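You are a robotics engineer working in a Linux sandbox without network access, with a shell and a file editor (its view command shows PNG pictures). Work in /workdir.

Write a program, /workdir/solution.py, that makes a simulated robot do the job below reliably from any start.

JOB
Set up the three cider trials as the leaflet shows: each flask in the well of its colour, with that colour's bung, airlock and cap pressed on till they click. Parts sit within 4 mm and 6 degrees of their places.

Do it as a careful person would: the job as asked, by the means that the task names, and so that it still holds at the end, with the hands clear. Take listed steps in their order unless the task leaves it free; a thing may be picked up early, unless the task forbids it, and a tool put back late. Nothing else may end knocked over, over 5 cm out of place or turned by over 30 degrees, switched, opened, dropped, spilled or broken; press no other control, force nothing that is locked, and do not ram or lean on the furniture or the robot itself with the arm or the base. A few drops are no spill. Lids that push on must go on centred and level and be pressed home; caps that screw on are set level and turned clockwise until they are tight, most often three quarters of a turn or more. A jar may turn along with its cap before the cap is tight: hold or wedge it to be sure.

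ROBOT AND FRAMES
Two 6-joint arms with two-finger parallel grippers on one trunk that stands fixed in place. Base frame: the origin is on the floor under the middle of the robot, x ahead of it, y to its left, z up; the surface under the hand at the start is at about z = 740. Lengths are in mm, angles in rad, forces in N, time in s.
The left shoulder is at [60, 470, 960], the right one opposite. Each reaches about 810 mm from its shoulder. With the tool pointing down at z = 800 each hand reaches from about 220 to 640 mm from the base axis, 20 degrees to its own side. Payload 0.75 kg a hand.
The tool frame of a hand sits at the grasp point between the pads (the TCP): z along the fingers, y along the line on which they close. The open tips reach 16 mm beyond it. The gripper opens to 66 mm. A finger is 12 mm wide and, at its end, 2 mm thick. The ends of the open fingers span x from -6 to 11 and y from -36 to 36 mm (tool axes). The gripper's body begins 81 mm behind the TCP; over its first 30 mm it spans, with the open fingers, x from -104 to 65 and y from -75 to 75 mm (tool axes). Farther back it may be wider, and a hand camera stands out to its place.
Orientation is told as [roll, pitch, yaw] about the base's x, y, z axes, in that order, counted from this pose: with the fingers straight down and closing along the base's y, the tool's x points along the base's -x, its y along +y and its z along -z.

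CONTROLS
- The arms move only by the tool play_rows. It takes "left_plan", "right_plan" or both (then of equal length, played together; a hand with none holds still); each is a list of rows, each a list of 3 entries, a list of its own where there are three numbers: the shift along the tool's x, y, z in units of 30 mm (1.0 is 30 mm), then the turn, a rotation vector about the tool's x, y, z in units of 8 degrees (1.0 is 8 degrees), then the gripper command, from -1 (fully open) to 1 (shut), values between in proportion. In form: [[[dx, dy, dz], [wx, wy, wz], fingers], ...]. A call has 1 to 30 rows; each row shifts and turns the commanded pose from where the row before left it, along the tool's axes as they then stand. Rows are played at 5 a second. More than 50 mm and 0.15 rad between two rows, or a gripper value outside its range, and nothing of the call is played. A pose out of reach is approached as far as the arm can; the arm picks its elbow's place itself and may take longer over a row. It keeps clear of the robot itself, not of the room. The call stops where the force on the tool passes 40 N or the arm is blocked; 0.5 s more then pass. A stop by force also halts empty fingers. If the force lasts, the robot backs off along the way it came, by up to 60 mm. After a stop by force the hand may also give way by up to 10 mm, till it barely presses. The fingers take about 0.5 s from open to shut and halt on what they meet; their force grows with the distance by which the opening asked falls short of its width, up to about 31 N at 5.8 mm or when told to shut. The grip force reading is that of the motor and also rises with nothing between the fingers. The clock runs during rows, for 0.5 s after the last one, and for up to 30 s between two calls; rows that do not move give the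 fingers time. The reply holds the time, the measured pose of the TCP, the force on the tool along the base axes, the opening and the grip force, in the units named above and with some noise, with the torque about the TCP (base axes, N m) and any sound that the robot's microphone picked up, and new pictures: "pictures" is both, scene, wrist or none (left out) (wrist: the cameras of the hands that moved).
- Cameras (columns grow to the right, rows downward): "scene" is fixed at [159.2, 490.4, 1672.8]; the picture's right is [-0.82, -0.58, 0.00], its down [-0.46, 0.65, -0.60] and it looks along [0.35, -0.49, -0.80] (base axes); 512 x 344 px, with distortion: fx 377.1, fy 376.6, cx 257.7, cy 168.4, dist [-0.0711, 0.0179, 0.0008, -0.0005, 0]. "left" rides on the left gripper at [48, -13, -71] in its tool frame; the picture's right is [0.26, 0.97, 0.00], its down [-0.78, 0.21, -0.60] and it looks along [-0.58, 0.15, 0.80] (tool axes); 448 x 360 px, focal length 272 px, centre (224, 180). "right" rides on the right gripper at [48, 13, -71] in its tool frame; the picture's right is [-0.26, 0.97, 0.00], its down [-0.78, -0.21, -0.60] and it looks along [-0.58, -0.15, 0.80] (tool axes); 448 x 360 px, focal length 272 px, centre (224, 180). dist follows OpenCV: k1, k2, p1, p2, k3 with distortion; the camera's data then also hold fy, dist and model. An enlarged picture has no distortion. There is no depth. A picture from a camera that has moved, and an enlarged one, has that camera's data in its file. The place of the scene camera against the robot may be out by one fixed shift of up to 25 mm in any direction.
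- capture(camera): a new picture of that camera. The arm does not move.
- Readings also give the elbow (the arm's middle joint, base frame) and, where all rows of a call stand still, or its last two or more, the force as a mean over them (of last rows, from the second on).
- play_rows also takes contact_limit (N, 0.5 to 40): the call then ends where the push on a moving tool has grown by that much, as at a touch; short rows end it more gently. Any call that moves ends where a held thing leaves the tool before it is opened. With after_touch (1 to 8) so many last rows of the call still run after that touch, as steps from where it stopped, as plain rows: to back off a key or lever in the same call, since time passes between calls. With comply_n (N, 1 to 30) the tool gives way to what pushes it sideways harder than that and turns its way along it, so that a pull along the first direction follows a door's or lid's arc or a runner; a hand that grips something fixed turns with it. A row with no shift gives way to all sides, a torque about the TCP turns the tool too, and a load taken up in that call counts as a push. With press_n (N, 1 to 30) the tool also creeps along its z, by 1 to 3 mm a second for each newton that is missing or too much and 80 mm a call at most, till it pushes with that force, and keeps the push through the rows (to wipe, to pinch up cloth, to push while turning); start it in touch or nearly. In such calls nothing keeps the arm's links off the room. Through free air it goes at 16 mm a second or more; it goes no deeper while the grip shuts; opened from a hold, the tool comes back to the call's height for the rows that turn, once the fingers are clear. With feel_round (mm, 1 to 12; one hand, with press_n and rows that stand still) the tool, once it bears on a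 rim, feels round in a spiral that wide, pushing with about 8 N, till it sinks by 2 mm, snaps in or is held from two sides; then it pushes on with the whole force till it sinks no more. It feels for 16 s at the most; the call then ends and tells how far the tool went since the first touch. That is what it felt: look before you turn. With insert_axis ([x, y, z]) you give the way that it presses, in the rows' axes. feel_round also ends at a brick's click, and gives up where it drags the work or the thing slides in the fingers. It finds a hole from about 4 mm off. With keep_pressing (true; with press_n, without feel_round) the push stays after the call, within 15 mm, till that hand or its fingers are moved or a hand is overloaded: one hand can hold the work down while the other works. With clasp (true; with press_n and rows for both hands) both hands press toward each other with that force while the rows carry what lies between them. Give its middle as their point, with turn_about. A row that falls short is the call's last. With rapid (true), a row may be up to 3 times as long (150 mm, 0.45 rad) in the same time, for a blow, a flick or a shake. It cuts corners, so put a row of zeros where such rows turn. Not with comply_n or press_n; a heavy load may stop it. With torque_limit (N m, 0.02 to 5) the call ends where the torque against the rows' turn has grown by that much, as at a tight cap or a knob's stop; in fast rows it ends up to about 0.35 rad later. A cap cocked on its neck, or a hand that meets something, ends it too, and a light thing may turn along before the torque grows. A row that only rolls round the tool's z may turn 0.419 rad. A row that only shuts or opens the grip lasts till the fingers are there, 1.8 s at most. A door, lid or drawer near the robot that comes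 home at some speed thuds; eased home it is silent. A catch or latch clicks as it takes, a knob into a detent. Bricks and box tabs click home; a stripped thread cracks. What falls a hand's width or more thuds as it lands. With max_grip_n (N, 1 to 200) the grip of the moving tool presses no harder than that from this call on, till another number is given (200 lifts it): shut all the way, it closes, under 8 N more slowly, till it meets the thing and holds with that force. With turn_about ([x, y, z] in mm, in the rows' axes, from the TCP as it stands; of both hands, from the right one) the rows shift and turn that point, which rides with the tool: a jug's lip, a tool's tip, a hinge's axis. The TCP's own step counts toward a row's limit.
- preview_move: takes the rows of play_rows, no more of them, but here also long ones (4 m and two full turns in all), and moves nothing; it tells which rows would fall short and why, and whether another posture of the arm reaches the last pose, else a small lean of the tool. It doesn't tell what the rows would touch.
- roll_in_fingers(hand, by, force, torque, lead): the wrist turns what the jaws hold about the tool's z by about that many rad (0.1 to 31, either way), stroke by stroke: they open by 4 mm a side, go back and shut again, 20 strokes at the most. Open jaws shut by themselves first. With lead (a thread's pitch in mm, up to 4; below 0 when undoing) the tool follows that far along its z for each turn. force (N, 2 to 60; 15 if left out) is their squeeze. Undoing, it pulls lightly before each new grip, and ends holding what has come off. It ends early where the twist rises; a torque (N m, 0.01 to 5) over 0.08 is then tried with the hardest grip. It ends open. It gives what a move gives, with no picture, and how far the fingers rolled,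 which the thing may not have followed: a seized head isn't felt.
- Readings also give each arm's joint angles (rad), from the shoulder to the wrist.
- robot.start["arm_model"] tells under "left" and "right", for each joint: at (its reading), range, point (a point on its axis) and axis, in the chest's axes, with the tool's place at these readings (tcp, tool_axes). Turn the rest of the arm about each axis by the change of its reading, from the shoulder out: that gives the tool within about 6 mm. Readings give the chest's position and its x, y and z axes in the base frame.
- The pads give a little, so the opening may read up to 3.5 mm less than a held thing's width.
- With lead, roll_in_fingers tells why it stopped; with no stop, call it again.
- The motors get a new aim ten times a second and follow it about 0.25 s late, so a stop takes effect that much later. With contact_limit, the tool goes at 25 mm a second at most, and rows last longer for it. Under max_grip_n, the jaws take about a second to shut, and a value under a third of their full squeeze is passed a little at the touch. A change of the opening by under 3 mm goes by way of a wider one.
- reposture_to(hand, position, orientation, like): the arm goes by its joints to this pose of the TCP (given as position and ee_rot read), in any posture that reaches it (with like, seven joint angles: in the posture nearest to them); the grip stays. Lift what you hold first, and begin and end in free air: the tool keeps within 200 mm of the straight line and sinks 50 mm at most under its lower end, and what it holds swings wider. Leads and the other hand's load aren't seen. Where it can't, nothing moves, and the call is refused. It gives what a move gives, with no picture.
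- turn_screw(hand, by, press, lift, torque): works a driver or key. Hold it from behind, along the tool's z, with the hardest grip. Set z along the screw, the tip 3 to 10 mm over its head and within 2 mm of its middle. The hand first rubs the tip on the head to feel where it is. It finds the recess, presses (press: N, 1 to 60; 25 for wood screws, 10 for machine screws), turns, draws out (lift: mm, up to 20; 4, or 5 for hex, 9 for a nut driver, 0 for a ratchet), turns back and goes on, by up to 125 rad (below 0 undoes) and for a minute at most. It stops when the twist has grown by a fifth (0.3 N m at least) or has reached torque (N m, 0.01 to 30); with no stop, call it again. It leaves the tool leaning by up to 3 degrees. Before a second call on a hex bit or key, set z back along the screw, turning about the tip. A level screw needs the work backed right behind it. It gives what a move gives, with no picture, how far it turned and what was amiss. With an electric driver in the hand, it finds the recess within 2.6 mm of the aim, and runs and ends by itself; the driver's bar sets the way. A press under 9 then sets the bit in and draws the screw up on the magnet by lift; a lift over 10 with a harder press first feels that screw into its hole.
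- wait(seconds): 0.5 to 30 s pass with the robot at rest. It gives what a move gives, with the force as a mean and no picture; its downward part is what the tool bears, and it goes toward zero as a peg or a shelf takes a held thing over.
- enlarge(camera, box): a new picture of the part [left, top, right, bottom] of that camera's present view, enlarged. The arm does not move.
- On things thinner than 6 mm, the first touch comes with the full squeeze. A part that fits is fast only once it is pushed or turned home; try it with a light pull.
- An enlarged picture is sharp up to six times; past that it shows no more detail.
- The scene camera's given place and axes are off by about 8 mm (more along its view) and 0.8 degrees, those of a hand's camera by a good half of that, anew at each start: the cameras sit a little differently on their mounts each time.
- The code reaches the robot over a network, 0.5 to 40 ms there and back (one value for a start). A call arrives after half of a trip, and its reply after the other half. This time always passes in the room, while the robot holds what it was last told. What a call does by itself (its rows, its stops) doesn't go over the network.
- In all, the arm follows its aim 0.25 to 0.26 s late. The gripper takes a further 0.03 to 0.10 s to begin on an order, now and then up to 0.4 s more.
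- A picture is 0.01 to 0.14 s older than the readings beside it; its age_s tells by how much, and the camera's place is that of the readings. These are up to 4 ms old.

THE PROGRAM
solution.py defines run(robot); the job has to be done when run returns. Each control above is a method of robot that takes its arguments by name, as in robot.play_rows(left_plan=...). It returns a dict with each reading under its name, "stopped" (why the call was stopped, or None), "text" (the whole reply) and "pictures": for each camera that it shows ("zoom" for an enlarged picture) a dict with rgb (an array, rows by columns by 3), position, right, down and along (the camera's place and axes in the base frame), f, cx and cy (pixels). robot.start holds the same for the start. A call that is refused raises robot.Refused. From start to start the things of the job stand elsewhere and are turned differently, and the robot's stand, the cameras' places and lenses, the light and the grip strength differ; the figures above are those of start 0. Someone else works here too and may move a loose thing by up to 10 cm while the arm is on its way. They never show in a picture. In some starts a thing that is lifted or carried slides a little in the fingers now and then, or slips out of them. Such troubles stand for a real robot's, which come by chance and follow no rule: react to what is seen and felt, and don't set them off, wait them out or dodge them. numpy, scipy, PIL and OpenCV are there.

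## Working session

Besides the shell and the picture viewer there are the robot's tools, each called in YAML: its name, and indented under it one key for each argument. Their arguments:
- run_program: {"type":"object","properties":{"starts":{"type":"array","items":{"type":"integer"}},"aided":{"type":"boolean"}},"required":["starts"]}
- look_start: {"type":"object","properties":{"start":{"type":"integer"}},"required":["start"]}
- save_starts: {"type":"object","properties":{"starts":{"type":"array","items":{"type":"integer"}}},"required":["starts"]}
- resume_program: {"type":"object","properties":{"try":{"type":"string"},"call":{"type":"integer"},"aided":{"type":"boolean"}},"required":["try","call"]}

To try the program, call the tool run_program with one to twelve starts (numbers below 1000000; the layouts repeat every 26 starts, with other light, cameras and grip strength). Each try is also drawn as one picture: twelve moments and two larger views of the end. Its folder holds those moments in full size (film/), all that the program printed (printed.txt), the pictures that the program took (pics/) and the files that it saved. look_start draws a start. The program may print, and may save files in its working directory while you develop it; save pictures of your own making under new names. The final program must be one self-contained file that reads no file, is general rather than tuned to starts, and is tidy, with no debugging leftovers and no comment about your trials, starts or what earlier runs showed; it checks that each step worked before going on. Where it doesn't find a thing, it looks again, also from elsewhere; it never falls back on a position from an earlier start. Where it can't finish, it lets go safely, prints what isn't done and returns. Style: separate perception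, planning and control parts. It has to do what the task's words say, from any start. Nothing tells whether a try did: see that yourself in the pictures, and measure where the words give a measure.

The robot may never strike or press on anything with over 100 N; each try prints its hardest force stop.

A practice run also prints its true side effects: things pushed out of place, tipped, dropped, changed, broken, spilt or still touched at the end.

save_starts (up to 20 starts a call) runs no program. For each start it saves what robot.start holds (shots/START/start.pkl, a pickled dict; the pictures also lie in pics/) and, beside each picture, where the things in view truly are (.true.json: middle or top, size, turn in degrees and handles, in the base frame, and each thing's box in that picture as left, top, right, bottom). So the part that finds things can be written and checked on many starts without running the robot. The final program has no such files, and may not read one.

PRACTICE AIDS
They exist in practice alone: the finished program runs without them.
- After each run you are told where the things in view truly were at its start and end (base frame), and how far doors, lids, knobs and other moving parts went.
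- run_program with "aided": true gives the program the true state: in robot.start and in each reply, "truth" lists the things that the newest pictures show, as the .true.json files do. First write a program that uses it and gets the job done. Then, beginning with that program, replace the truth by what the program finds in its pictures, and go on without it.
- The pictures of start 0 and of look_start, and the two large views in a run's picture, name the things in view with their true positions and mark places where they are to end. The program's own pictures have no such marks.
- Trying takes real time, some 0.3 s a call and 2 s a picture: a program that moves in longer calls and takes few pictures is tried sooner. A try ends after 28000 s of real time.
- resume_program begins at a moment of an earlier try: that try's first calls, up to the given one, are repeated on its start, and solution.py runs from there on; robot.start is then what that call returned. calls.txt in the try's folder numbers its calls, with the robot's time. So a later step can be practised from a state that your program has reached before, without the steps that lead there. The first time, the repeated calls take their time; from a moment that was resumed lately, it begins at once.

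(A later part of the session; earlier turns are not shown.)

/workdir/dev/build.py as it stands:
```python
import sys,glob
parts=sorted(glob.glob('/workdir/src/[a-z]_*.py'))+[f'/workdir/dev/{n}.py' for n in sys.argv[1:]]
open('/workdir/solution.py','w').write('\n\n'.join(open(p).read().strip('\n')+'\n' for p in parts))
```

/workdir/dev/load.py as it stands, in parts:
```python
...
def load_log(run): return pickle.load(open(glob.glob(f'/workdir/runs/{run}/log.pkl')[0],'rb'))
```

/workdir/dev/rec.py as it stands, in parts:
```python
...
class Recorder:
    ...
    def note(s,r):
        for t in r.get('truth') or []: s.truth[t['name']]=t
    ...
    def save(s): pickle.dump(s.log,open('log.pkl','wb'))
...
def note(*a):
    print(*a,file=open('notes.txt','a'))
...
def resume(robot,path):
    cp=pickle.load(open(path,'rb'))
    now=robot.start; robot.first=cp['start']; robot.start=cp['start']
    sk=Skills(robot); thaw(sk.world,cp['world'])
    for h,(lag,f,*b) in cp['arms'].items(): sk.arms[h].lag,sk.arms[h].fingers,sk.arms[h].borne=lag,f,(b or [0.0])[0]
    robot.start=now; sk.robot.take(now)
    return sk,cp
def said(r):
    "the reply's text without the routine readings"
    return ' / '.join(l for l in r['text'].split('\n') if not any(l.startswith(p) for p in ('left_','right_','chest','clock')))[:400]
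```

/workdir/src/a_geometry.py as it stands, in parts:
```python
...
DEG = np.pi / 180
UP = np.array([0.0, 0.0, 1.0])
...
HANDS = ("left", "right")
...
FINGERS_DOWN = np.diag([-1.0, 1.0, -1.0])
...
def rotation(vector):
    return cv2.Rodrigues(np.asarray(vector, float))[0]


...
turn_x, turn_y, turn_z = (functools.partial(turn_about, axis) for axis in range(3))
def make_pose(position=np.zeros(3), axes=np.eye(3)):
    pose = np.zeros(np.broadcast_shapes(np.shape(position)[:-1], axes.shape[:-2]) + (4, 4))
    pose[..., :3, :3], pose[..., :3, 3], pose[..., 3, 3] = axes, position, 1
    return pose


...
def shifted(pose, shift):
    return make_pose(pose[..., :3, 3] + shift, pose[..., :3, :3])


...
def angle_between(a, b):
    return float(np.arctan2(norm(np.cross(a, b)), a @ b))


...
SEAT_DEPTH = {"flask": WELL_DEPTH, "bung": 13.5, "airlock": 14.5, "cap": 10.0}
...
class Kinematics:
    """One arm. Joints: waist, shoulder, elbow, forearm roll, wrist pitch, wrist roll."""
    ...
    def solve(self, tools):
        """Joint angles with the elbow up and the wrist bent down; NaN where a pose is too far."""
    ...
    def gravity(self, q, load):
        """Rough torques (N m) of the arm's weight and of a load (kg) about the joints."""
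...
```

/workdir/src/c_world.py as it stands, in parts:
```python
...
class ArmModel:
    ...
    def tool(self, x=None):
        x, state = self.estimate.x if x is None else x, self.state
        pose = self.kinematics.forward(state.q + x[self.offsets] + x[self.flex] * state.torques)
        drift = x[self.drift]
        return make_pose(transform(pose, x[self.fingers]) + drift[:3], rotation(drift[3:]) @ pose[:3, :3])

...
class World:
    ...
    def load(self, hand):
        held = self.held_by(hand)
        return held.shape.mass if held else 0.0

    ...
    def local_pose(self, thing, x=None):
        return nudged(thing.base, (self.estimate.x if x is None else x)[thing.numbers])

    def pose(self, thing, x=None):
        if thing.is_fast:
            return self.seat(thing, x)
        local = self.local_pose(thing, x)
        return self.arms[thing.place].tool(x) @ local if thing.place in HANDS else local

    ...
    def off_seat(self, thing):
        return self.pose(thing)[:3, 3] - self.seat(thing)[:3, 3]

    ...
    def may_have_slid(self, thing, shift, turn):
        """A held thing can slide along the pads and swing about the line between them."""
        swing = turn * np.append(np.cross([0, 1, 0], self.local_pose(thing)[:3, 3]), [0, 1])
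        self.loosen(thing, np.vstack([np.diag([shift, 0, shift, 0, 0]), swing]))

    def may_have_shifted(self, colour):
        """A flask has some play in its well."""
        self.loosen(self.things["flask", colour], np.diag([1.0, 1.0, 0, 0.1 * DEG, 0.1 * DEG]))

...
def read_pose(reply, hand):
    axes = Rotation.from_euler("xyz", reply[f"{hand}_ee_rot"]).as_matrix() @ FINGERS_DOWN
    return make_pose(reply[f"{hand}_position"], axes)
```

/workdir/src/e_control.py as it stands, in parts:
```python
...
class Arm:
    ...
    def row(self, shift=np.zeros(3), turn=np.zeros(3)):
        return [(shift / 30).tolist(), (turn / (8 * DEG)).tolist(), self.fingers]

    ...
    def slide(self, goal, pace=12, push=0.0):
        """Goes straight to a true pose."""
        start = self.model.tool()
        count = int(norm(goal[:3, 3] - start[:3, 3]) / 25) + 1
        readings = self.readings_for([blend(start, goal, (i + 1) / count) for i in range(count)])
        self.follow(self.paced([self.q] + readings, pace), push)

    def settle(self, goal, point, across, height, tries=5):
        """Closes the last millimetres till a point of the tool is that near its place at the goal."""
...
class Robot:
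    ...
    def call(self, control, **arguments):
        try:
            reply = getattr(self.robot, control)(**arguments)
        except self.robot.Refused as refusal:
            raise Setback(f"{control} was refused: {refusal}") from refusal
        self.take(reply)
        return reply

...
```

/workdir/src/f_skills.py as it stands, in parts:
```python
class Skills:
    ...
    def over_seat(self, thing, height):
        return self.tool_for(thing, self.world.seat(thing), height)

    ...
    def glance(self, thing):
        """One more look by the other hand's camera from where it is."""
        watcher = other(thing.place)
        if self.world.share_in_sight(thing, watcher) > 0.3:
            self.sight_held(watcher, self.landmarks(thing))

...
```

View /workdir/runs/013_start4/film.png

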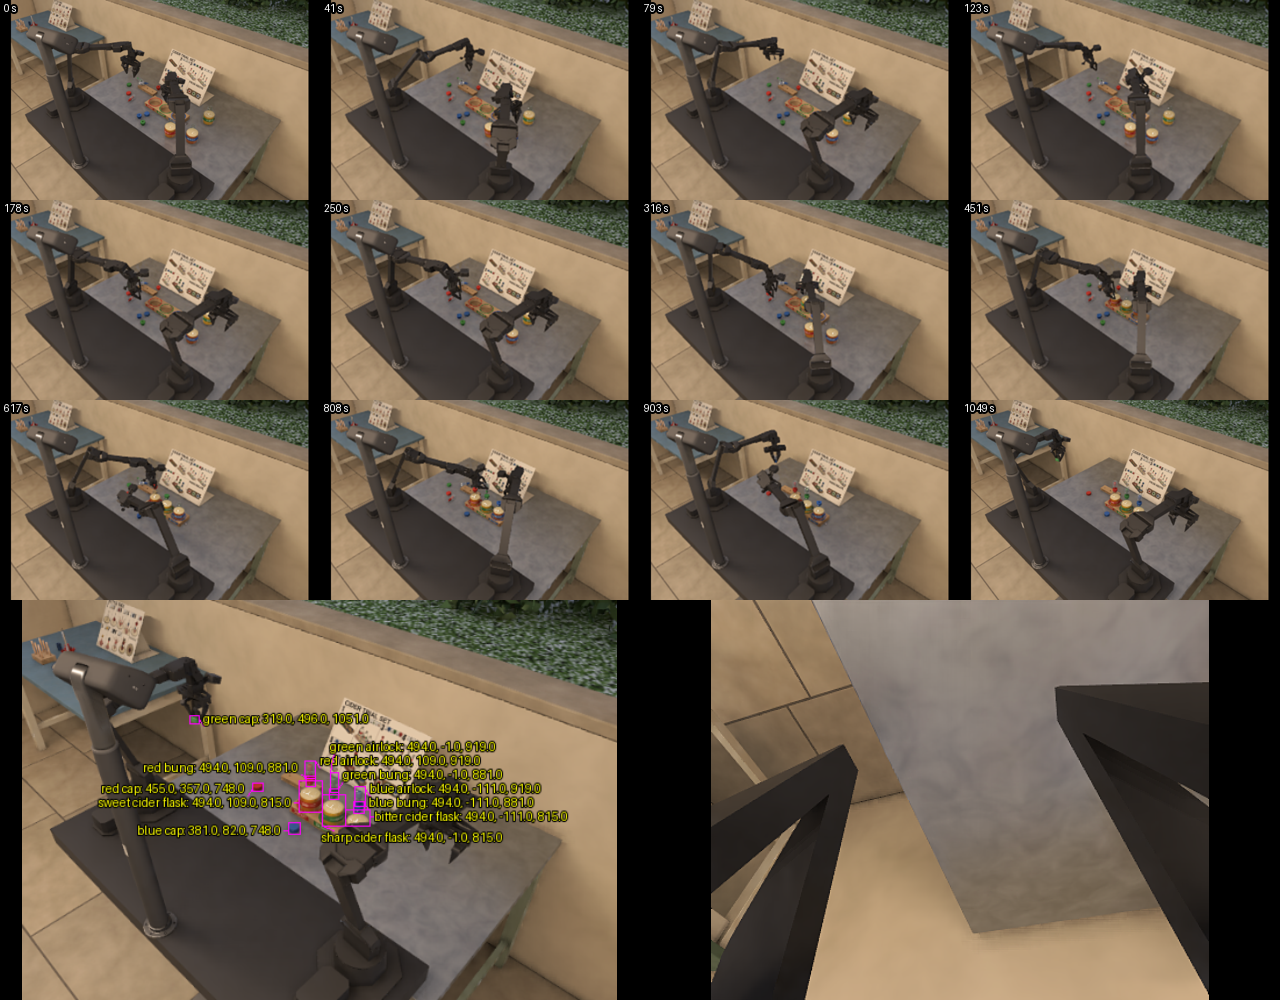

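```bash
cd /workdir; grep CHECK runs/009_start14/notes.txt runs/012_start14/notes.txt; ls runs/012_start14 runs/009_start14 | grep cp; cat dev/p3.py; cat dev/fr2.py; sed -n '/install green airlock/,$p' runs/013_start4/notes.txt | cut -c1-220 | sed -n '18,75p'
```

```text
runs/009_start14/notes.txt:CHECKPOINT survey after call 34
runs/009_start14/notes.txt:CHECKPOINT bung after call 100
runs/012_start14/notes.txt:CHECKPOINT airlock after call 60
runs/012_start14/notes.txt:CHECKPOINT cap after call 92
cp_bung.pkl
cp_survey.pkl
cp_airlock.pkl
cp_cap.pkl
def push_home(sk,f):
    arm=sk.arms[f.place]; w=sk.world
    c=sk.lower(f); note('lowered',sk.off_seat(f),c)
    sk.look_closely(other(arm.hand),[f,w.support(f)])
    for push in (3,6,9,12,15,18,21):
        if c: break
        c=arm.slide(sk.over_seat(f,sk.off_seat(f)[2]-0.5),push=push); note('   push',push,sk.off_seat(f),arm.force,c)
    arm.slide(arm.model.tool())
    sk.look_closely(other(arm.hand),[f,w.support(f)])
    return c
def run(robot):
    global REC
    REC=robot=Recorder(robot)
    try:
        sk,cp=resume(robot,'/workdir/runs/009_start14/cp_bung.pkl'); w=sk.world
        f=w.things['bung','green']; st=sk.planner.stance_with(f,w.seat(f),True)
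        push_home(sk,f); sk.let_go(f,st,'stack'); sk.look_closely('right',[f,w.support(f)])
        for kind in ('airlock','cap'):
            f=w.things[kind,'green']; tr=sk.approach(f,sk.planner.next_transfer); note(tr.final,tr.take.cost,tr.bring.cost)
            while not tr.final:
                sk.take(f,tr.take); sk.carry(f,tr.bring,40); sk.arms[f.place].slide(sk.tool_for(f,tr.bring.pose)); sk.let_go(f,tr.bring,'table')
                tr=sk.approach(f,sk.planner.next_transfer); note(tr.final,tr.take.cost,tr.bring.cost)
            sk.take(f,tr.take); sk.carry(f,tr.bring,45); sk.line_up(f); checkpoint(sk,robot,kind); h=f.place
            push_home(sk,f); sk.let_go(f,tr.bring,'stack'); sk.look_closely(other(h),[f,w.support(f)])
    finally: robot.save()
exec(open('/workdir/dev/fr.py').read().split("if __name__")[0])
np.set_printoptions(precision=1,formatter={'float':lambda v:f'{v:6.1f}'})
run,h,lo,hi=sys.argv[1],sys.argv[2],int(sys.argv[3]),int(sys.argv[4])
for s in series(run,h):
    if lo<=s['i']<=hi: print(s['i'],f"{len(s['cs'])-1:2d}",'dc',(s['c']-s['cs'][0])*1e3,'dq',(s['q']-s['q0'])*1e3,'lag',(s['c']-s['q'])*1e3,'F',s['F'],'g',s['g'][1:3])
[516] travel left n=2 to [636. 450. 805.] z [ 0.   -0.01 -1.  ] off [ 0.57 -0.63  1.6 ] [-0.5  -0.04  0.14]
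[517] around left ga+
[518] close left green airlock=True  green airlock: est-true [-3.6   1.3   0.56] tilt est 89.1 true 90 over seat [ 148.5   462.74 -125.19] true rel [ 145.  425. -125.] est rel [ 139.67  425.78 -124.63]
take green airlock left cost 1.46 open 46 at [644. 462. 756.] z [ 0.26  0.59 -0.77]
[519] open left 46 -> 45.4
[521] travel left n=2 to [633. 406. 797.] z [ 0.27  0.59 -0.77] off [ 3.29  2.92 -0.95] [ 0.01 -0.2  -0.29]
[523] slide left off [ 0.1  -0.31 -2.28] [ 0.28  0.3  -0.04] F [-4.3  1.9  1.9] 
[525] slide left off [-0.38 -1.29 -1.88] [-0.12  0.09 -0.05] F [-2.5  0.4  2.8] 
[526] slide left off [-0.33 -1.41 -1.13] [-0.02 -0.01 -0.29] F [ 0.  -1.8  1.9] 
[527] slide left off [-0.5  -0.33 -1.03] [ 0.02  0.21 -0.12] F [ 0.6 -0.2 -1.3] 
[528] slide left off [-0.38  0.67 -0.63] [ 0.01  0.17 -0.04] F [-0.1  0.4 -2.2] 
[529] open left 0 -> 30.4
[530] slide left off [ 0.58  0.82 -2.28] [ 0.17  0.34 -0.06] F [ 4.7 -1.2 -1.8] 
put_home green airlock cost 1.06 open 66 z [ 0.54 -0.55 -0.64]
[531] travel right n=2 to [ 329. -498. 1058.] z [-0. -0. -1.] off [-0.58  1.79 -1.77] [-0.26  0.21  0.08]
[532] travel left n=2 to [497.   4. 989.] z [ 0.54 -0.55 -0.64] off [2.24 2.97 2.43] [-0.16  0.14  0.18]
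[533] close left green airlock=True  green airlock: est-true [0.05 1.4  0.8 ] tilt est 1.0 true 1 over seat [ 0.84  4.34 47.62] true rel [ 3.  3. 85.] est rel [ 1.31  3.9  85.61]
[534] slide left off [-0.6   0.64  4.12] [-0.22  0.06 -0.01] F [0.6 0.2 0.6] 
[535] travel right n=1 to [ 361. -177. 1013.] z [ 0.24  0.42 -0.87] off [-1.02 -1.12 -8.12] [-0.39  1.06 -0.53]
[536] around right gw+ rw+ bw+ gf- rf- bf+ gb+ rb+ bb+ ga+ gc+ bc+
[537] close right green airlock=True | green bung=True  green airlock: est-true [ 1.64  1.63 -0.07] tilt est 0.1 true 0 over seat [-1.15  0.01 30.8 ] true rel [-1. -1. 69.] est rel [-1.15  0.1  68.8 ]
[538] travel right n=1 to [ 518. -161.  973.] z [-0.08  0.25 -0.96] off [-2.04 -0.46 -2.46] [0.17 0.5  0.43]
[540] around right gb+ bb+ ga+ ra+ ba+ gc+ bc+ ws+
[541] close right green airlock=True | green bung=True  green airlock: est-true [1.15 1.44 0.95] tilt est 0.5 true 1 over seat [-1.91  0.12 29.82] true rel [-1. -1. 67.] est rel [-1.57  0.02 67.81]
[542] slide left off [-0.63 -0.36 -0.04] [-0.39  0.06  0.07] F [1.3 0.2 1. ] 
[543] close right green airlock=True | green bung=True  green airlock: est-true [2.08 0.76 0.84] tilt est 0.4 true 0 over seat [-0.62 -0.92 23.72] true rel [-1. -1. 61.] est rel [-0.67 -0.68 61.72]
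[544] slide left off [-0.65  0.27 -1.84] [-0.16  0.17 -0.03] F [-0.2  0.2  1.2] 
[545] slide left off [ 0.65  1.38 -1.57] [ 0.19 -0.32  0.23] F [-1.7  2.9  0.8] 
[546] slide left off [-0.17  0.37 -1.32] [-0.09  0.09  0.17] F [-2.6  1.8  0.4] 
[547] slide left off [-0.28 -0.12 -0.42] [0.08 0.34 0.14] F [-2.9  3.9 -0.1] 
[548] slide left off [ 0.29 -1.14  1.63] [-0.12 -0.22 -0.28] F [-0.3  0.6  3. ] {'pace': 6}
[549] slide left off [-0.03  0.64 -2.13] [-0.12  0.21  0.28] F [1.1 0.2 1.4] {'pace': 6}
[550] heard snap stopped None
[550] slide left off [0.87 0.05 1.73] [-0.64 -0.07  0.33] F [-0.5  1.2  5.3] {'pace': 6}
lower green airlock True [ 0.95 -0.61  1.75] clicked True
[551] slide left off [-0.3  0.5 -0.7] [ 0.04  0.04 -0.  ] F [-1.1  1.1  5.8] 
press green airlock True [ 0.61 -0.07  1.05]
[552] open left 66 -> 65.9
[553] slide left off [-2.42  0.61 -8.81] [ 0.85  0.86 -0.06] F [ 0.4 -0.2 -1.9] 
[554] open left 66 -> 65.9
=== install red airlock t=1122s
CHECKPOINT 554_red_airlock after call 554
[555] travel left n=4 to [409. 275. 796.] z [-0.61  0.35 -0.71] off [-2.11 -2.43  2.07] [-0.25  0.12 -0.13]
[556] around left ra+
[557] close left red airlock=True  red airlock: est-true [1.4  0.92 0.5 ] tilt est 89.7 true 90 over seat [-113.13  169.78 -125.15] true rel [ -76.  177. -125.] est rel [ -75.9   177.38 -124.97]
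take red airlock left cost 1.07 open 46 at [382. 279. 756.] z [-0.75 -0.15 -0.65]
[558] open left 46 -> 46.1
[560] travel left n=2 to [436. 290. 803.] z [-0.75 -0.15 -0.65] off [-0.62 -0.47 -0.6 ] [-0.02 -0.1   0.13]
[561] slide left off [-0.16 -0.86  0.08] [-0.25 -0.13  0.21] F [-4.   0.7  2. ] 
[562] slide left off [ 0.72 -1.05 -1.13] [-0.18 -0.06  0.3 ] F [-3.7  1.3  0.9] 
[563] open left 0 -> 30.7
[564] slide left off [ 1.26  1.08 -1.86] [ 0.25 -0.03 -0.41] F [ 4.7 -1.4 -2.2] 
put_home red airlock cost 1.20 open 66 z [ 0.46 -0.45 -0.77]
[566] travel left n=2 to [490. 115. 983.] z [ 0.46 -0.44 -0.77] off [0.17 0.54 1.14] [0.06 0.41 0.37]
[567] slide left off [ 0.21  1.01 -1.13] [-0.16  0.22  0.21] F [0.3 0.5 1.6] 
[568] travel right n=1 to [441. -34. 982.] z [ 0.13  0.49 -0.86] off [ 1.82 -2.05 -3.14] [0.22 0.16 0.07]
[570] around right rw+ rf+ gb+ rb+ ra+ ba+ gc+ rc+
[571] close right red airlock=True | red bung=True  red airlock: est-true [1.45 0.93 0.68] tilt est 0.3 true 0 over seat [-0.01  0.63 28.24] true rel [ 0.  0. 66.] est rel [ 0.12  0.46 66.24]
```

```bash
cd /workdir; wc -l runs/012_start14/calls.txt; sed -n '158,162p;190,194p' runs/012_start14/calls.txt; cat > dev/p5.py <<'E'
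def run(robot):
    global REC
    REC=robot=Recorder(robot)
    try:
        KIND=open('/workdir/dev/arg.txt').read().split()
        sk,cp=resume(robot,f'/workdir/runs/012_start14/cp_{KIND[0]}.pkl'); w=sk.world
        f=w.things[KIND[0],'green']; arm=sk.arms[f.place]; h=f.place
        def show(tag,r):
            note(tag,'|',said(r),'| F',arm.force,'off',w.off_seat(f),'tilt',angle_between(w.pose(f)[:3,2],UP)/DEG,'clock',r['clock'])
        d=SEAT_DEPTH[f.kind]
        arm.slide(shifted(sk.over_seat(f,d+3),[float(KIND[1]),float(KIND[2]),0])); sk.glance(f)
        down=(arm.model.tool()[:3,:3].T@-UP).tolist()
        r=sk.robot.call('play_rows',**{f'{h}_plan':[arm.row()]*3},press_n=float(KIND[3]),feel_round=5,insert_axis=down,pictures='none'); show('feel',r)
        sk.glance(f)
        r=sk.robot.call('wait',seconds=1); show('wait',r)
        r=sk.robot.call('play_rows',**{f'{h}_plan':[arm.row()]*10},press_n=14,insert_axis=down,pictures='none'); show('press',r)
        sk.glance(f)
        r=sk.robot.call('wait',seconds=1); show('wait',r)
        arm.fingers=-1
        r=sk.robot.call('play_rows',**{f'{h}_plan':[arm.row()]},pictures='none'); show('open',r)
        r=sk.robot.call('wait',seconds=1); show('wait',r)
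        r=sk.robot.call('preview_move',**{f'{h}_plan':[arm.row(np.array([1.,0,0]))]}); note(r)
    except Exception: import traceback; note(traceback.format_exc())
    finally: robot.save()
E
echo "airlock 2.5 -1.5 8" > dev/arg.txt; python dev/build.py rec p5
```

```text
205 runs/012_start14/calls.txt
158 247.7 s play_rows
159 248.6 s play_rows
160 249.6 s play_rows
161 250.7 s play_rows
162 251.8 s play_rows
190 292.2 s play_rows
191 293.1 s play_rows
192 294.1 s play_rows
193 295.2 s play_rows
194 296.1 s play_rows
```

resume_program:
  try: "012_start14"
  call: 160
  aided: true

```text
start 14: the program ran to its end; ended at 263 s after 10 calls; force stops 0; side effects: none; picture: runs/015_start14/film.png
truly, at the start (base frame, mm): sweet cider flask middle [370.0, -194.0, 805.0], turned -63.0 degrees; sharp cider flask middle [608.0, -291.0, 805.0], turned 54.0 degrees; bitter cider flask middle [446.0, -402.0, 805.0], turned -115.0 degrees; red bung middle [399.0, 273.0, 754.0], turned 152.0 degrees; red airlock middle [438.0, 192.0, 756.0], turned 174.0 degrees; red cap middle [380.0, 343.0, 748.0], turned -33.0 degrees; green bung middle [617.0, 147.0, 754.0], turned 18.0 degrees; green airlock middle [684.0, 305.0, 756.0], turned 170.0 degrees; green cap middle [316.0, -26.0, 748.0], turned 13.0 degrees; blue bung middle [279.0, 275.0, 754.0], turned 22.0 degrees; blue airlock middle [484.0, 331.0, 756.0], turned -179.0 degrees; blue cap middle [386.0, -46.0, 748.0], turned 87.0 degrees; airlock stand middle [595.0, 285.0, 750.0], turned -90.0 degrees
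truly, at the end (base frame, mm): sweet cider flask middle [370.0, -194.0, 805.0], turned -63.0 degrees; sharp cider flask middle [495.0, 0.0, 815.0], turned 85.0 degrees; bitter cider flask middle [446.0, -402.0, 805.0], turned -115.0 degrees; red bung middle [399.0, 273.0, 754.0], turned 152.0 degrees; red airlock middle [438.0, 192.0, 756.0], turned 174.0 degrees; red cap middle [380.0, 343.0, 748.0], turned -33.0 degrees; green bung middle [495.0, 0.0, 881.0], turned 21.0 degrees; green airlock middle [495.0, 0.0, 919.0], turned 61.0 degrees; green cap middle [316.0, -26.0, 748.0], turned 13.0 degrees; blue bung middle [279.0, 275.0, 754.0], turned 22.0 degrees; blue airlock middle [484.0, 331.0, 756.0], turned -179.0 degrees; blue cap middle [386.0, -46.0, 748.0], turned 87.0 degrees; cider trial leaflet middle [802.0, -2.0, 873.0], turned -91.0 degrees; airlock stand middle [595.0, 285.0, 750.0], turned -90.0 degrees
```

```bash
cd /workdir; cut -c1-900 runs/015_start14/notes.txt
```

```text
[1] slide left off [-2.09  0.67 -2.04] [ 0.43  0.11 -0.3 ] F [-3.2  3.4  0. ] 
[2] close right green airlock=True | green bung=True  green airlock: est-true [ 3.04 -4.34 -1.07] tilt est 0.7 true 1 over seat [ 0.21 -0.26 15.32] true rel [ 0. -1. 53.] est rel [ 0.22 -0.72 53.31]
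feel | left joints allow a turn about the tool's z of: [2.793, -3.142] / the left tool went since the first touch: [-0.4, 0.2, -12.2] / heard: snap / stopped in row 3 (left hand): it sank and bears again, or is held from two sides; the commanded pose is now the measured one | F [-2.9  1.2  1.6] off [ 3.92 -4.27  1.83] tilt 0.5480364663757248 clock 254.5
wait |  | F [-1.   1.2  0.3] off [ 3.98 -4.13  1.83] tilt 0.49362067625287964 clock 256.1
press | left joints allow a turn about the tool's z of: [2.793, -3.142] | F [-2.5  2.  13.9] off [ 11.73 -12.63   2.97] tilt 4.2937974566450725 clock 258.6
[6] close right green airlock=None | green bung=None  green airlock: est-true [ 4.9  -5.93 -0.52] tilt est 4.3 true 4 over seat [ 11.73 -12.63   2.97] true rel [ 2. -2. 38.] est rel [ 10.08 -10.31  40.87]
wait |  | F [-2.7  1.  13.5] off [ 11.82 -12.82   2.98] tilt 4.348698253102912 clock 260.2
open | left joints allow a turn about the tool's z of: [2.793, -3.142] | F [ 0.6 -1.2  0.9] off [  6.42  -6.73 -21.67] tilt 1.5492414576734612 clock 261.1
wait |  | F [-0.3 -0.3  0.9] off [  6.24  -6.55 -22.18] tilt 1.4349215970294322 clock 262.6
{'stopped': None, 'text': 'every row is in reach', 'every row is in reach': '', 'truth': [{'name': 'sweet cider flask', 'centre': [370.0, -194.0, 805.0], 'size': [80.0, 80.0, 130.0], 'yaw': -63.0, 'tilt': 0, 'foot_top_z': [740.0, 870.0]}, {'name': 'sharp cider flask', 'centre': [495.0, 0.0, 815.0], 'size': [80.0, 80.0, 130.0], 'yaw': 85.0, 'tilt': 0, 'foot_top_z': [750.0, 880.0]}, {'name': 'bitter cider flask', 'centre': [446.0, -402.0, 805.0], 'size': [80.0, 80.0, 130.0], 'yaw': -115.0, 'tilt': 0, 'foot_top_z': [740.0, 870.0]}, {'name': 'red bung', 'centre': [399.0, 273.0, 754.0], 'size': [34.0, 32.0, 29.0], 'yaw': 152.0, 'tilt': 0, 'foot_top_z':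 [740.0, 769.0]}, {'name': 'red airlock', 'centre': [438.0, 192.0, 756.0], 'size': [32.0, 31.0, 76.0], 'yaw': 174.0, 'tilt': 90, 'foot_top_z': [740.0, 771.0]}, {'name': 'red cap', 'centre': [380.0, 343.0, 748.0], 'size': [39.0, 39.0, 16.0], 'yaw
```

```bash
cd /workdir; cat > dev/p6.py <<'E'
def run(robot):
    global REC
    REC=robot=Recorder(robot)
    try:
        A=open('/workdir/dev/arg.txt').read().split()
        sk,cp=resume(robot,f'/workdir/runs/{"009" if A[0]=="bung" else "012"}_start14/cp_{A[0]}.pkl'); w=sk.world
        f=w.things[A[0],'green']; arm=sk.arms[f.place]; h=f.place
        d=SEAT_DEPTH[f.kind]
        for r,az in [(1.5,0),(2,135),(2.5,45),(2.5,225),(3,315),(3,135),(4,45),(4,225),(5,315)]:
            o=turn_z(az*DEG)[:,0]*r
            arm.slide(shifted(sk.over_seat(f,d+8),o)); w.may_have_slid(f,1,DEG); w.may_have_shifted('green'); sk.glance(f)
            arm.settle(shifted(sk.over_seat(f,d+3),o),w.local_pose(f)[:3,3],0.7,2.5,3)
            s=[f'{w.off_seat(f).round(1)}']
            for hh,p in ((d,0),(d-2,0),(d-4,0),(d-4,2)):
                if w.off_seat(f)[2]<d-3.5 or f.clicked: break
                arm.slide(shifted(sk.over_seat(f,hh),o),pace=6,push=p); s.append(f'{w.off_seat(f).round(1)} F{arm.force.round()}')
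            w.may_have_slid(f,1,DEG); w.may_have_shifted('green'); sk.glance(f)
            note('TRY',r,az,' > '.join(s),'seen',w.off_seat(f).round(1),f.clicked)
            if f.clicked: break
            arm.slide(shifted(arm.model.tool(),UP*15))
    except Exception: import traceback; note(traceback.format_exc())
    finally: robot.save()
E
echo "airlock" > dev/arg.txt; python dev/build.py rec p6
```

```text
(no output)
```

resume_program:
  try: "012_start14"
  call: 160
  aided: true

```text
start 14: the program ran to its end; ended at 325 s after 92 calls; force stops 0; side effects: tf airlock green is still touched; picture: runs/016_start14/film.png
truly, at the start (base frame, mm): sweet cider flask middle [370.0, -194.0, 805.0], turned -63.0 degrees; sharp cider flask middle [608.0, -291.0, 805.0], turned 54.0 degrees; bitter cider flask middle [446.0, -402.0, 805.0], turned -115.0 degrees; red bung middle [399.0, 273.0, 754.0], turned 152.0 degrees; red airlock middle [438.0, 192.0, 756.0], turned 174.0 degrees; red cap middle [380.0, 343.0, 748.0], turned -33.0 degrees; green bung middle [617.0, 147.0, 754.0], turned 18.0 degrees; green airlock middle [684.0, 305.0, 756.0], turned 170.0 degrees; green cap middle [316.0, -26.0, 748.0], turned 13.0 degrees; blue bung middle [279.0, 275.0, 754.0], turned 22.0 degrees; blue airlock middle [484.0, 331.0, 756.0], turned -179.0 degrees; blue cap middle [386.0, -46.0, 748.0], turned 87.0 degrees; airlock stand middle [595.0, 285.0, 750.0], turned -90.0 degrees
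truly, at the end (base frame, mm): sweet cider flask middle [370.0, -194.0, 805.0], turned -63.0 degrees; sharp cider flask middle [495.0, 0.0, 815.0], turned 83.0 degrees; bitter cider flask middle [446.0, -402.0, 805.0], turned -115.0 degrees; red bung middle [399.0, 273.0, 754.0], turned 152.0 degrees; red airlock middle [438.0, 192.0, 756.0], turned 174.0 degrees; red cap middle [380.0, 343.0, 748.0], turned -33.0 degrees; green bung middle [495.0, 0.0, 881.0], turned 18.0 degrees; green airlock middle [497.0, -3.0, 934.0], turned 60.0 degrees; green cap middle [316.0, -26.0, 748.0], turned 13.0 degrees; blue bung middle [279.0, 275.0, 754.0], turned 22.0 degrees; blue airlock middle [484.0, 331.0, 756.0], turned -179.0 degrees; blue cap middle [386.0, -46.0, 748.0], turned 87.0 degrees; cider trial leaflet middle [802.0, -2.0, 873.0], turned -91.0 degrees; airlock stand middle [595.0, 285.0, 750.0], turned -90.0 degrees
```

```bash
cd /workdir; grep -A12 -E "Trace" runs/016_start14/notes.txt;  grep TRY runs/016_start14/notes.txt; echo cap > dev/arg.txt
```

```text
TRY 1.5 0 [ 2.9  0.8 19.1] > [ 2.6 -0.2 17. ] F[-1.  0.  1.] > [ 1.4 -0.4 13.5] F[ 0. -0.  2.] > [ 1.2 -1.  10.8] F[-0. -0.  3.] seen [ 1.  -0.8 10.7] False
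TRY 2 135 [-1.8  1.2 18.6] > [-2.9  1.3 14.8] F[ 1. -0.  1.] > [-1.9  0.5 13.2] F[ 1. -2.  2.] > [-1.6  0.8 12.7] F[-0. -0.  2.] > [-2.   3.3  3.8] F[-0.  1.  1.] seen [-2.   3.3  3.8] False
TRY 2.5 45 [ 2.1  1.6 19.6] > [ 2.8  1.4 15. ] F[ 0. -1.  2.] > [ 1.5  0.6 12. ] F[-0. -1.  1.] > [0.3 0.9 7.9] F[-0. -0.  1.] seen [0.5 0.3 7.6] False
TRY 2.5 225 [-2.  -0.9 17. ] > [-0.8 -2.  14.8] F[1. 1. 1.] > [-1.5 -2.5 14.2] F[-2.  4.  2.] > [ 0.5 -2.1 12.1] F[0. 1. 3.] > [-1.5  0.5  4.5] F[2. 0. 1.] seen [-1.5  0.5  4.5] False
TRY 3 315 [ 3.2 -0.7 15.5] > [ 4.9 -2.8 17.2] F[ 4. -3.  1.] > [ 3.9 -2.1 15.4] F[ 2. -2. -0.] > [ 4.  -4.  15.4] F[1. 1. 7.] > [ 3.8 -2.8 15.4] F[ 2.  0. 13.] seen [ 3.7 -3.1 14.8] False
TRY 3 135 [-3.4  2.4 17.5] > [-1.3  0.8 16.5] F[ 0. -1.  0.] > [-1.7  1.6 12.7] F[-1.  0.  4.] > [-1.7  1.3 11.8] F[-2. -1.  2.] > [-3.9  4.   4.9] F[-1.  1.  1.] seen [-3.9  4.   4.9] False
TRY 4 45 [ 2.6  2.8 18.3] > [ 3.4  2.8 16.4] F[ 1. -0.  2.] > [ 3.8  1.9 15.4] F[-0.  1.  4.] > [ 4.1  1.8 15.2] F[-2.  2.  8.] > [ 4.1  1.7 15.3] F[-2.  2. 10.] seen [ 4.   1.6 14.9] False
TRY 4 225 [-1.8 -2.6 18.6] > [-2.9 -1.7 14.6] F[ 1. -2.  1.] > [-2.8 -1.7 14. ] F[-4.  4.  2.] > [-1.3 -2.7 11.1] F[-3.  4.  4.] > [-3.1 -1.2  7.1] F[ 3. -2.  2.] seen [-3.6 -0.2  7.2] False
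TRY 5 315 [ 4.6 -2.6 17.2] > [ 5.8 -3.5 15.5] F[-1.  2.  2.] > [ 6.  -3.6 15.4] F[-0.  2.  5.] > [ 6.1 -3.9 15.5] F[0. 2. 5.] > [ 7.  -4.5 15.1] F[ 2. -0. 12.] seen [ 6.8 -4.6 15. ] False
```

resume_program:
  try: "012_start14"
  call: 192
  aided: true

```text
start 14: the program ran to its end; ended at 368 s after 78 calls; force stops 0; side effects: tf cap green is still touched; picture: runs/017_start14/film.png
truly, at the start (base frame, mm): sweet cider flask middle [370.0, -194.0, 805.0], turned -63.0 degrees; sharp cider flask middle [608.0, -291.0, 805.0], turned 54.0 degrees; bitter cider flask middle [446.0, -402.0, 805.0], turned -115.0 degrees; red bung middle [399.0, 273.0, 754.0], turned 152.0 degrees; red airlock middle [438.0, 192.0, 756.0], turned 174.0 degrees; red cap middle [380.0, 343.0, 748.0], turned -33.0 degrees; green bung middle [617.0, 147.0, 754.0], turned 18.0 degrees; green airlock middle [684.0, 305.0, 756.0], turned 170.0 degrees; green cap middle [316.0, -26.0, 748.0], turned 13.0 degrees; blue bung middle [279.0, 275.0, 754.0], turned 22.0 degrees; blue airlock middle [484.0, 331.0, 756.0], turned -179.0 degrees; blue cap middle [386.0, -46.0, 748.0], turned 87.0 degrees; airlock stand middle [595.0, 285.0, 750.0], turned -90.0 degrees
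truly, at the end (base frame, mm): sweet cider flask middle [370.0, -194.0, 805.0], turned -63.0 degrees; sharp cider flask middle [496.0, 1.0, 815.0], turned 84.0 degrees; bitter cider flask middle [446.0, -402.0, 805.0], turned -115.0 degrees; red bung middle [399.0, 273.0, 754.0], turned 152.0 degrees; red airlock middle [438.0, 192.0, 756.0], turned 174.0 degrees; red cap middle [380.0, 343.0, 748.0], turned -33.0 degrees; green bung middle [496.0, 1.0, 881.0], turned 20.0 degrees; green airlock middle [496.0, 1.0, 919.0], turned 60.0 degrees; green cap middle [496.0, -1.0, 970.0], turned -1.0 degrees; blue bung middle [279.0, 275.0, 754.0], turned 22.0 degrees; blue airlock middle [484.0, 331.0, 756.0], turned -179.0 degrees; blue cap middle [386.0, -46.0, 748.0], turned 87.0 degrees; cider trial leaflet middle [802.0, -2.0, 873.0], turned -91.0 degrees; airlock stand middle [595.0, 285.0, 750.0], turned -90.0 degrees
```

```bash
cd /workdir; grep -A12 -E "Trace" runs/017_start14/notes.txt;  grep TRY runs/017_start14/notes.txt
```

```text
TRY 1.5 0 [ 2.1  0.2 12.3] > [ 0.8 -0.4  7.1] F[ 4. -5.  1.] > [0.5 1.  6.8] F[-2.  2. -2.] > [ 1.7 -0.8 10.1] F[-5.  5. -2.] > [ 2.5 -0.9  7.1] F[ 2. -3.  3.] seen [ 2.5 -0.9  7.1] False
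TRY 2 135 [-2.4  2.1 13.5] > [-0.8  0.8 13. ] F[ 2. -3.  1.] > [-0.6  0.7  7.6] F[ 5. -6.  2.] > [-0.9  0.9  7.3] F[ 6. -8.  2.] > [-3.3  3.3  3.1] F[ 2. -1.  0.] seen [-3.3  3.3  3.1] False
TRY 2.5 45 [ 1.9  1.2 12.2] > [ 3.1  0.2 11.6] F[ 5. -5.  1.] > [1.6 1.3 7.6] F[ 5. -5.  2.] > [1.8 0.9 7.2] F[ 4. -7.  2.] > [0.6 1.4 4.8] F[ 3. -6.  1.] seen [0.6 1.4 4.8] False
TRY 2.5 225 [-3.5 -2.8  9.2] > [-3.2 -2.8  9. ] F[ 5. -6.  2.] > [-2.2 -2.6  8.8] F[ 4. -6.  3.] > [-1.7 -2.5  8.6] F[ 2. -3.  8.] > [-2.1 -0.9  9.3] F[-3.  1.  6.] seen [-2.1 -0.9  9.3] False
TRY 3 315 [ 3.4 -1.1  8.6] > [ 3.  -2.2 11.6] F[ 6. -5.  1.] > [ 2.5 -1.6  8.3] F[ 6. -6.  1.] > [ 1.9 -1.9  8.2] F[-1.  2. -1.] > [ 0.6 -0.9  1.8] F[0. 1. 1.] seen [ 0.6 -0.9  1.8] False
TRY 3 135 [-1.5  2.6 16.1] > [-0.2  2.  12.2] F[ 0. -1.  2.] > [-0.3  2.2  9. ] F[-2.  1.  2.] > [0.3 1.3 8.5] F[ 5. -4.  3.] > [-3.7  3.9  0.8] F[ 6. -6.  3.] seen [-3.7  3.9  0.8] False
TRY 4 45 [ 2.9  3.5 11.5] > [4.3 3.6 9.8] F[ 6. -5.  0.] > [4.  3.6 9. ] F[ 5. -3.  5.] > [4.1 2.2 9.2] F[ 2. -1.  6.] > [3.7 3.4 9.3] F[2. 0. 7.] seen [3.7 3.4 9.3] False
TRY 4 225 [-1.2 -2.6 11. ] > [-2.  -2.2  8.9] F[ 5. -5.  2.] > [-1.9 -2.3  8.8] F[ 5. -6.  1.] > [-1.6 -2.5  8.5] F[1. 2. 3.] > [-1.8 -2.4  9. ] F[-3.  4.  3.] seen [-1.8 -2.4  9. ] False
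TRY 5 315 [ 3.4 -2.3 13.6] > [ 5.5 -4.3 14.3] F[ 4. -4.  0.] > [ 4.7 -3.6  9.2] F[ 4. -5.  3.] > [ 4.7 -3.5  9.3] F[ 2. -1.  6.] > [ 4.2 -3.3  9.4] F[-2.  3.  7.] seen [ 4.2 -3.3  9.4] False
```

```bash
cd /workdir; cat dev/fr.py dev/base.py; sed -n 1,40p dev/load.py; python - <<'E'
import pickle
for r in ('013_start4','013_start1','013_start7','013_start14'):
    log=pickle.load(open(f'/workdir/runs/{r}/log.pkl','rb'))
    print(r,len(log),[(i,l[2]['stopped'][:30]) for i,l in enumerate(log) if l[2].get('stopped')], log[0][2]['left_position'],log[0][2]['left_ee_rot'],log[0][2]['right_position'],log[0][2]['right_ee_rot'])
E
```

```text
exec(open('/workdir/dev/load.py').read())
def series(run,h):
    log=load_log(run); st=log[0][2]; k=Kinematics(st['arm_model'][h],np.array(st['chest position'])); T=read_pose(st,h); out=[]; q=k.solve(T)
    for i,(name,a,r) in enumerate(log):
        if h+'_position' not in r: continue
        q0=q; q=k.solve(read_pose(r,h))
        if name=='play_rows' and h+'_plan' in a:
            cs=[k.solve(T)]
            for d,w,g in a[h+'_plan']: T=T@make_pose(np.array(d)*30,rotation(np.array(w)*8*DEG)); cs.append(k.solve(T))
            if r['stopped']: T=read_pose(r,h); continue
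            out.append(dict(i=i,cs=np.array(cs),c=cs[-1],q0=q0,q=q,g=k.gravity(q,0),gl=k.gravity(q,1)-k.gravity(q,0),op=r[h+'_opening'],grip=r[h+'_gripper_force'],F=np.array(r[h+'_force']),p=np.array(r[h+'_position']),still=all(not any(d) and not any(w) for d,w,g in a[h+'_plan'])))
    return out
if __name__=='__main__':
  for run in sys.argv[1:]:
    for h in HANDS:
        S=[s for s in series(run,h) if not s['still'] and s['grip']<10]
        print(run,h,len(S),end=' ')
        for j in range(6):
            est=[]
            for a,b in zip(S,S[1:]):
                da,db=(x['q'][j]-x['q0'][j] for x in (a,b))
                la=a['cs'][-2,j]-a['cs'][max(-4,-len(a['cs'])),j]
                if b['i']-a['i']<4 and da*db<0 and min(abs(da),abs(db))>0.004 and la*da>0 and np.abs(a['q']-b['q']).max()<0.25:
                    est.append(((b['c']-b['q'])-(a['c']-a['q']))[j]*np.sign(db)/2*1e3)
            print(f'| {np.median(est):4.1f}±{np.std(est):3.1f}({len(est):2d})' if est else '|      -      ',end='')
        print()
import numpy as np, pickle, cv2
from scipy.spatial.transform import Rotation as Rot
R0=np.diag([-1.,1,-1])
SH={'left':np.array([60,470,960.]),'right':np.array([60,-470,960.])}
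def rot_of(e): return Rot.from_euler('xyz',e).as_matrix()@R0
def eul_of(R): return Rot.from_matrix(R@R0).as_euler('xyz')
def lean(az,tilt,roll=0.):
    "tool leaning towards azimuth az by tilt (deg), rolled about its z"
    return Rot.from_euler('z',az,degrees=True).as_matrix()@Rot.from_euler('y',-tilt,degrees=True).as_matrix()@R0@Rot.from_euler('z',roll,degrees=True).as_matrix()
def azim(h,p): d=np.array(p)-SH[h]; return np.degrees(np.arctan2(d[1],d[0]))
class Bot:
    def __init__(s,robot):
        s.r=robot; s.last=dict(robot.start); s.grip={'left':-1.,'right':-1.}; s.log=[('start',{},robot.start)]
    def call(s,name,**k):
        r=getattr(s.r,name)(**k); s.last.update(r); s.log.append((name,k,r)); return r
    def pose(s,h): return np.array(s.last[h+'_position']),rot_of(s.last[h+'_ee_rot'])
    def rows(s,h,p,R,step=30.,ang=0.12,extra=0):
        p0,Ra=s.pose(h); w=Rot.from_matrix(Ra.T@R).as_rotvec(); d=np.array(p)-p0
        n=int(max(1,np.ceil(np.linalg.norm(d)/step),np.ceil(np.linalg.norm(w)/ang)))
        out=[]
        for i in range(n):
            Ri=Ra@Rot.from_rotvec(w*i/n).as_matrix()
            out.append([(Ri.T@d/n/30).tolist(),(w/n/np.radians(8)).tolist(),s.grip[h]])
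        return out+[[[0,0,0],[0,0,0],s.grip[h]]]*extra
    def move(s,h,p,R,pictures='none',step=30.,extra=0,**k):
        rows=s.rows(h,p,R,step,extra=extra)
        while rows:
            r=s.call('play_rows',**{h+'_plan':rows[:30]},pictures=pictures if len(rows)<=30 else 'none',**k); rows=rows[30:]
            if r['stopped']: break
        p1,R1=s.pose(h)
        print(len(s.log)-1,h,'goal',np.round(p,1),'err',np.round(p1-p,1),np.round(np.degrees(Rot.from_matrix(R1@R.T).as_rotvec()),1),'F',r.get(h+'_force'),r['stopped'] or '')
        return r
    def fingers(s,h,g,**k):
        s.grip[h]=g
        r=s.call('play_rows',**{h+'_plan':[[[0,0,0],[0,0,0],g]]},**{'pictures':'none',**k})
        print(len(s.log)-1,h,'fingers',g,r[h+'_opening'],r[h+'_gripper_force'],r['stopped'] or ''); return r
    def save(s): pickle.dump(s.log,open('log.pkl','wb'))
def truth(r): return {t['name']:t for t in r.get('truth',[])}
CAMP={'left':np.array([48,-13,-71.]),'right':np.array([48,13,-71.])}
CAMA={'left':np.array([-0.58,0.15,0.80]),'right':np.array([-0.58,-0.15,0.80])}
def proj(pic,P):
    d=np.asarray(P,float)-pic['position']; z=d@pic['along']
    return np.stack([pic['cx']+pic['f']*(d@pic['right'])/z,pic['cy']+pic['f']*(d@pic['down'])/z],-1)
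def zoom_at(b,cam,pic,P,half):
    u,v=proj(pic,P); H,W=pic['rgb'].shape[:2]
    box=[int(max(0,u-half)),int(max(0,v-half*.8)),int(min(W,u+half)),int(min(H,v+half*.8))]
    return b.call('enlarge',camera=cam,box=box)
import glob,pickle,sys,json,time,os
for _p in sorted(glob.glob('/workdir/src/[a-z]_*.py')): exec(compile(open(_p).read(),_p,'exec'))
np.set_printoptions(suppress=True,precision=2,linewidth=200)
NAMES={'sweet cider flask':('flask','red'),'sharp cider flask':('flask','green'),'bitter cider flask':('flask','blue'),'airlock stand':('stand','wood')}
for _k in ('bung','airlock','cap'):
    for _c in COLOURS: NAMES[f'{_c} {_k}']=(_k,_c)
def load_log(run): return pickle.load(open(glob.glob(f'/workdir/runs/{run}/log.pkl')[0],'rb'))
013_start4 680 [(227, 'stopped in row 6 (left hand): '), (231, 'stopped in row 3 (left hand): '), (428, 'stopped in row 2 (left hand): '), (512, 'stopped in row 3 (left hand): ')] [365.2, 204.0, 1041.1] [0.014, 0.016, -0.002] [396.6, -125.5, 957.1] [-0.016, 0.018, 0.005]
013_start1 233 [] [309.3, 171.9, 1055.5] [0.016, 0.015, -0.004] [390.6, -143.4, 957.5] [-0.016, 0.014, 0.004]
013_start7 172 [] [376.1, 181.5, 980.4] [0.016, 0.016, -0.005] [333.6, -115.6, 991.7] [-0.017, 0.012, 0.005]
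013_start14 279 [] [350.7, 228.6, 1032.6] [0.016, 0.016, -0.002] [280.3, -69.2, 1083.6] [-0.019, 0.011, 0.007]
```

```bash
cd /workdir; cat > dev/quant.py <<'E'
exec(open('/workdir/dev/load.py').read())
def eul(R): return Rotation.from_matrix(R@FINGERS_DOWN).as_euler('xyz')
def rot(e): return Rotation.from_euler('xyz',e).as_matrix()@FINGERS_DOWN
def quant(T,mode):
    if mode==0: return T
    if mode==1: return make_pose(T[:3,3],rot(eul(T[:3,:3]).round(2)))
    if mode==2: return make_pose(T[:3,3].round(),rot(eul(T[:3,:3]).round(2)))
def series(log,h,T0,mode,state=False):
    st=log[0][2]; k=Kinematics(st['arm_model'][h],np.array(st['chest position'])); T=T0; out=[]; q=k.solve(read_pose(st,h))
    for i,(name,a,r) in enumerate(log):
        if h+'_position' not in r: continue
        q0=q; q=k.solve(read_pose(r,h))
        if name=='play_rows' and h+'_plan' in a:
            if r['stopped']: break
            cs=[k.solve(quant(T,mode))]
            for d,w,g in a[h+'_plan']: T=T@make_pose(np.array(d)*30,rotation(np.array(w)*8*DEG)); cs.append(k.solve(quant(T,mode)))
            if state: T=quant(T,mode)
            out.append(dict(i=i,cs=np.array(cs),c=cs[-1],q0=q0,q=q,g=k.gravity(q,0),grip=r[h+'_gripper_force'],t=r['clock'],F=np.array(r[h+'_force']),M=np.array(r[h+'_moment'])))
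    return out
if __name__=='__main__':
  for run in ('013_start4','013_start1','013_start7','013_start14'):
    log=load_log(run)
    for h in HANDS:
        P=read_pose(log[0][2],h)
        for name,T0 in (('meas',P),('zero',make_pose(P[:3,3]+[0,0,5],FINGERS_DOWN))):
          for mode,state in ((0,0),(1,0),(1,1)):
            S=[s for s in series(log,h,T0,mode,state) if s['grip']<10]
            res=[]
            for j in (3,4,5):
                d=[(np.clip((b['q']-b['q0'])[j]*200,-1,1)-np.clip((a['q']-a['q0'])[j]*200,-1,1),(b['c']-b['q']-a['c']+a['q'])[j]*1e3,b['g'][j]-a['g'][j]) for a,b in zip(S,S[1:]) if b['i']-a['i']<4]
                d=np.array(d); A=d[:,[0,2]]; co=np.linalg.lstsq(A,d[:,1],rcond=None)[0]; res.append(np.median(np.abs(A@co-d[:,1])))
            print(run,h,name,mode,state,len(S),np.array(res))
E
python dev/quant.py
```

```text
013_start4 left meas 0 0 70 [5.79 4.87 4.73]
013_start4 left meas 1 0 70 [6.8  6.26 5.6 ]
013_start4 left meas 1 1 70 [8.23 8.77 7.34]
013_start4 left zero 0 0 70 [2.53 4.81 5.03]
013_start4 left zero 1 0 70 [5.49 6.44 7.09]
013_start4 left zero 1 1 70 [ 6.34 12.4  13.66]
013_start4 right meas 0 0 82 [3.37 4.61 6.1 ]
013_start4 right meas 1 0 82 [5.85 4.14 8.81]
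013_start4 right meas 1 1 82 [ 7.07  7.09 15.48]
013_start4 right zero 0 0 82 [2.84 4.84 6.44]
013_start4 right zero 1 0 82 [3.7  6.23 8.14]
013_start4 right zero 1 1 82 [ 6.47 10.76 15.51]
013_start1 left meas 0 0 40 [4.31 2.3  6.02]
013_start1 left meas 1 0 40 [9.08 5.37 9.4 ]
013_start1 left meas 1 1 40 [4.53 6.12 6.35]
013_start1 left zero 0 0 40 [2.52 3.39 4.4 ]
013_start1 left zero 1 0 40 [4.79 4.57 5.25]
013_start1 left zero 1 1 40 [3.84 5.21 3.99]
013_start1 right meas 0 0 76 [3.38 4.8  3.07]
013_start1 right meas 1 0 76 [3.82 4.76 2.86]
013_start1 right meas 1 1 76 [nan nan nan]
013_start1 right zero 0 0 76 [2.06 4.56 3.21]
013_start1 right zero 1 0 76 [2.93 5.98 3.81]
013_start1 right zero 1 1 76 [nan nan nan]
013_start7 left meas 0 0 34 [5.33 3.83 4.38]
013_start7 left meas 1 0 34 [7.55 3.4  5.94]
013_start7 left meas 1 1 34 [3.55 4.7  5.23]
013_start7 left zero 0 0 34 [1.97 3.57 3.96]
013_start7 left zero 1 0 34 [2.65 5.07 7.23]
013_start7 left zero 1 1 34 [3.9  3.62 5.72]
013_start7 right meas 0 0 42 [3.39 4.05 4.15]
013_start7 right meas 1 0 42 [4.84 5.86 7.65]
013_start7 right meas 1 1 42 [3.84 4.58 6.33]
013_start7 right zero 0 0 42 [1.8  4.5  3.98]
013_start7 right zero 1 0 42 [2.62 4.31 5.41]
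013_start7 right zero 1 1 42 [3.03 4.71 6.37]
013_start14 left meas 0 0 111 [2.67 2.09 3.85]
013_start14 left meas 1 0 111 [6.   3.46 6.05]
013_start14 left meas 1 1 111 [5.54 5.73 7.13]
013_start14 left zero 0 0 111 [2.05 1.9  3.81]
013_start14 left zero 1 0 111 [2.8  3.82 3.49]
013_start14 left zero 1 1 111 [5.79 3.75 5.69]
013_start14 right meas 0 0 36 [2.61 1.34 2.04]
013_start14 right meas 1 0 36 [3.16 2.04 2.34]
013_start14 right meas 1 1 36 [2.48 1.89 3.11]
013_start14 right zero 0 0 36 [0.88 1.35 1.17]
013_start14 right zero 1 0 36 [1.28 2.68 1.71]
013_start14 right zero 1 1 36 [2.05 3.42 1.69]
```

```bash
cd /workdir; ls runs/01[01]_start14/*.pkl; sed -n '/^def run/,$p' runs/011_start14/solution.py | tail -25; ls dev/*.png -t | head -3; cat dev/t6.py | head -30
```

```text
runs/010_start14/log.pkl
runs/011_start14/log.pkl
runs/011_start14/ramp.pkl
def run(robot):
    global REC
    REC=robot=Recorder(robot); out=[]
    try:
        sk,cp=resume(robot,'/workdir/runs/009_start14/cp_bung.pkl'); w=sk.world
        arm=sk.arms['left']; k=arm.kinematics
        arm.slide(shifted(arm.model.tool(),UP*60))
        q0=arm.q.copy(); c=q0.copy()
        def go(new,still=0):
            nonlocal c
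            step=inverse(k.forward(c))@k.forward(new); c=new
            r=arm.play([arm.row(step[:3,3],rotation_vector(step))]+[arm.row()]*still)
            out.append((c-q0,k.from_reading(r['left_joint angles']),arm.q.copy(),r['left_force'],r['left_moment'],r['clock']))
        for sign,n in ((1,25),(-1,50),(1,40)):
            for i in range(n): go(c+sign*0.002*np.array([1,-1,1,1,1,1]))
        for i in range(6): go(c,10)
        for d in (8,8,-30,-8,-8,30,8,-30,30,-30):
            go(c+d*0.001*np.array([1,-1,1,1,1,1]),1); go(c,1)
        pickle.dump(out,open('ramp.pkl','wb'))
    finally: robot.save()
dev/m.png
dev/ramp.png
dev/sv_007_start9.png
exec(open('/workdir/dev/load.py').read())
np.set_printoptions(precision=1,formatter={'float':lambda v:f'{v:7.1f}'})
log=load_log('011_start14'); T=read_pose(log[1][2],'left')
for i,(n,a,r) in enumerate(log[2:],2):
    for d,w,g in a['left_plan']: T=T@make_pose(np.array(d)*30,rotation(np.array(w)*8*DEG))
    if 45<=i<=72: print(i,T[:3,3],np.array(r['left_position']),Rotation.from_matrix(T[:3,:3]@FINGERS_DOWN.T).as_euler('xyz')*1e3,np.array(r['left_ee_rot'])*1e3)
```

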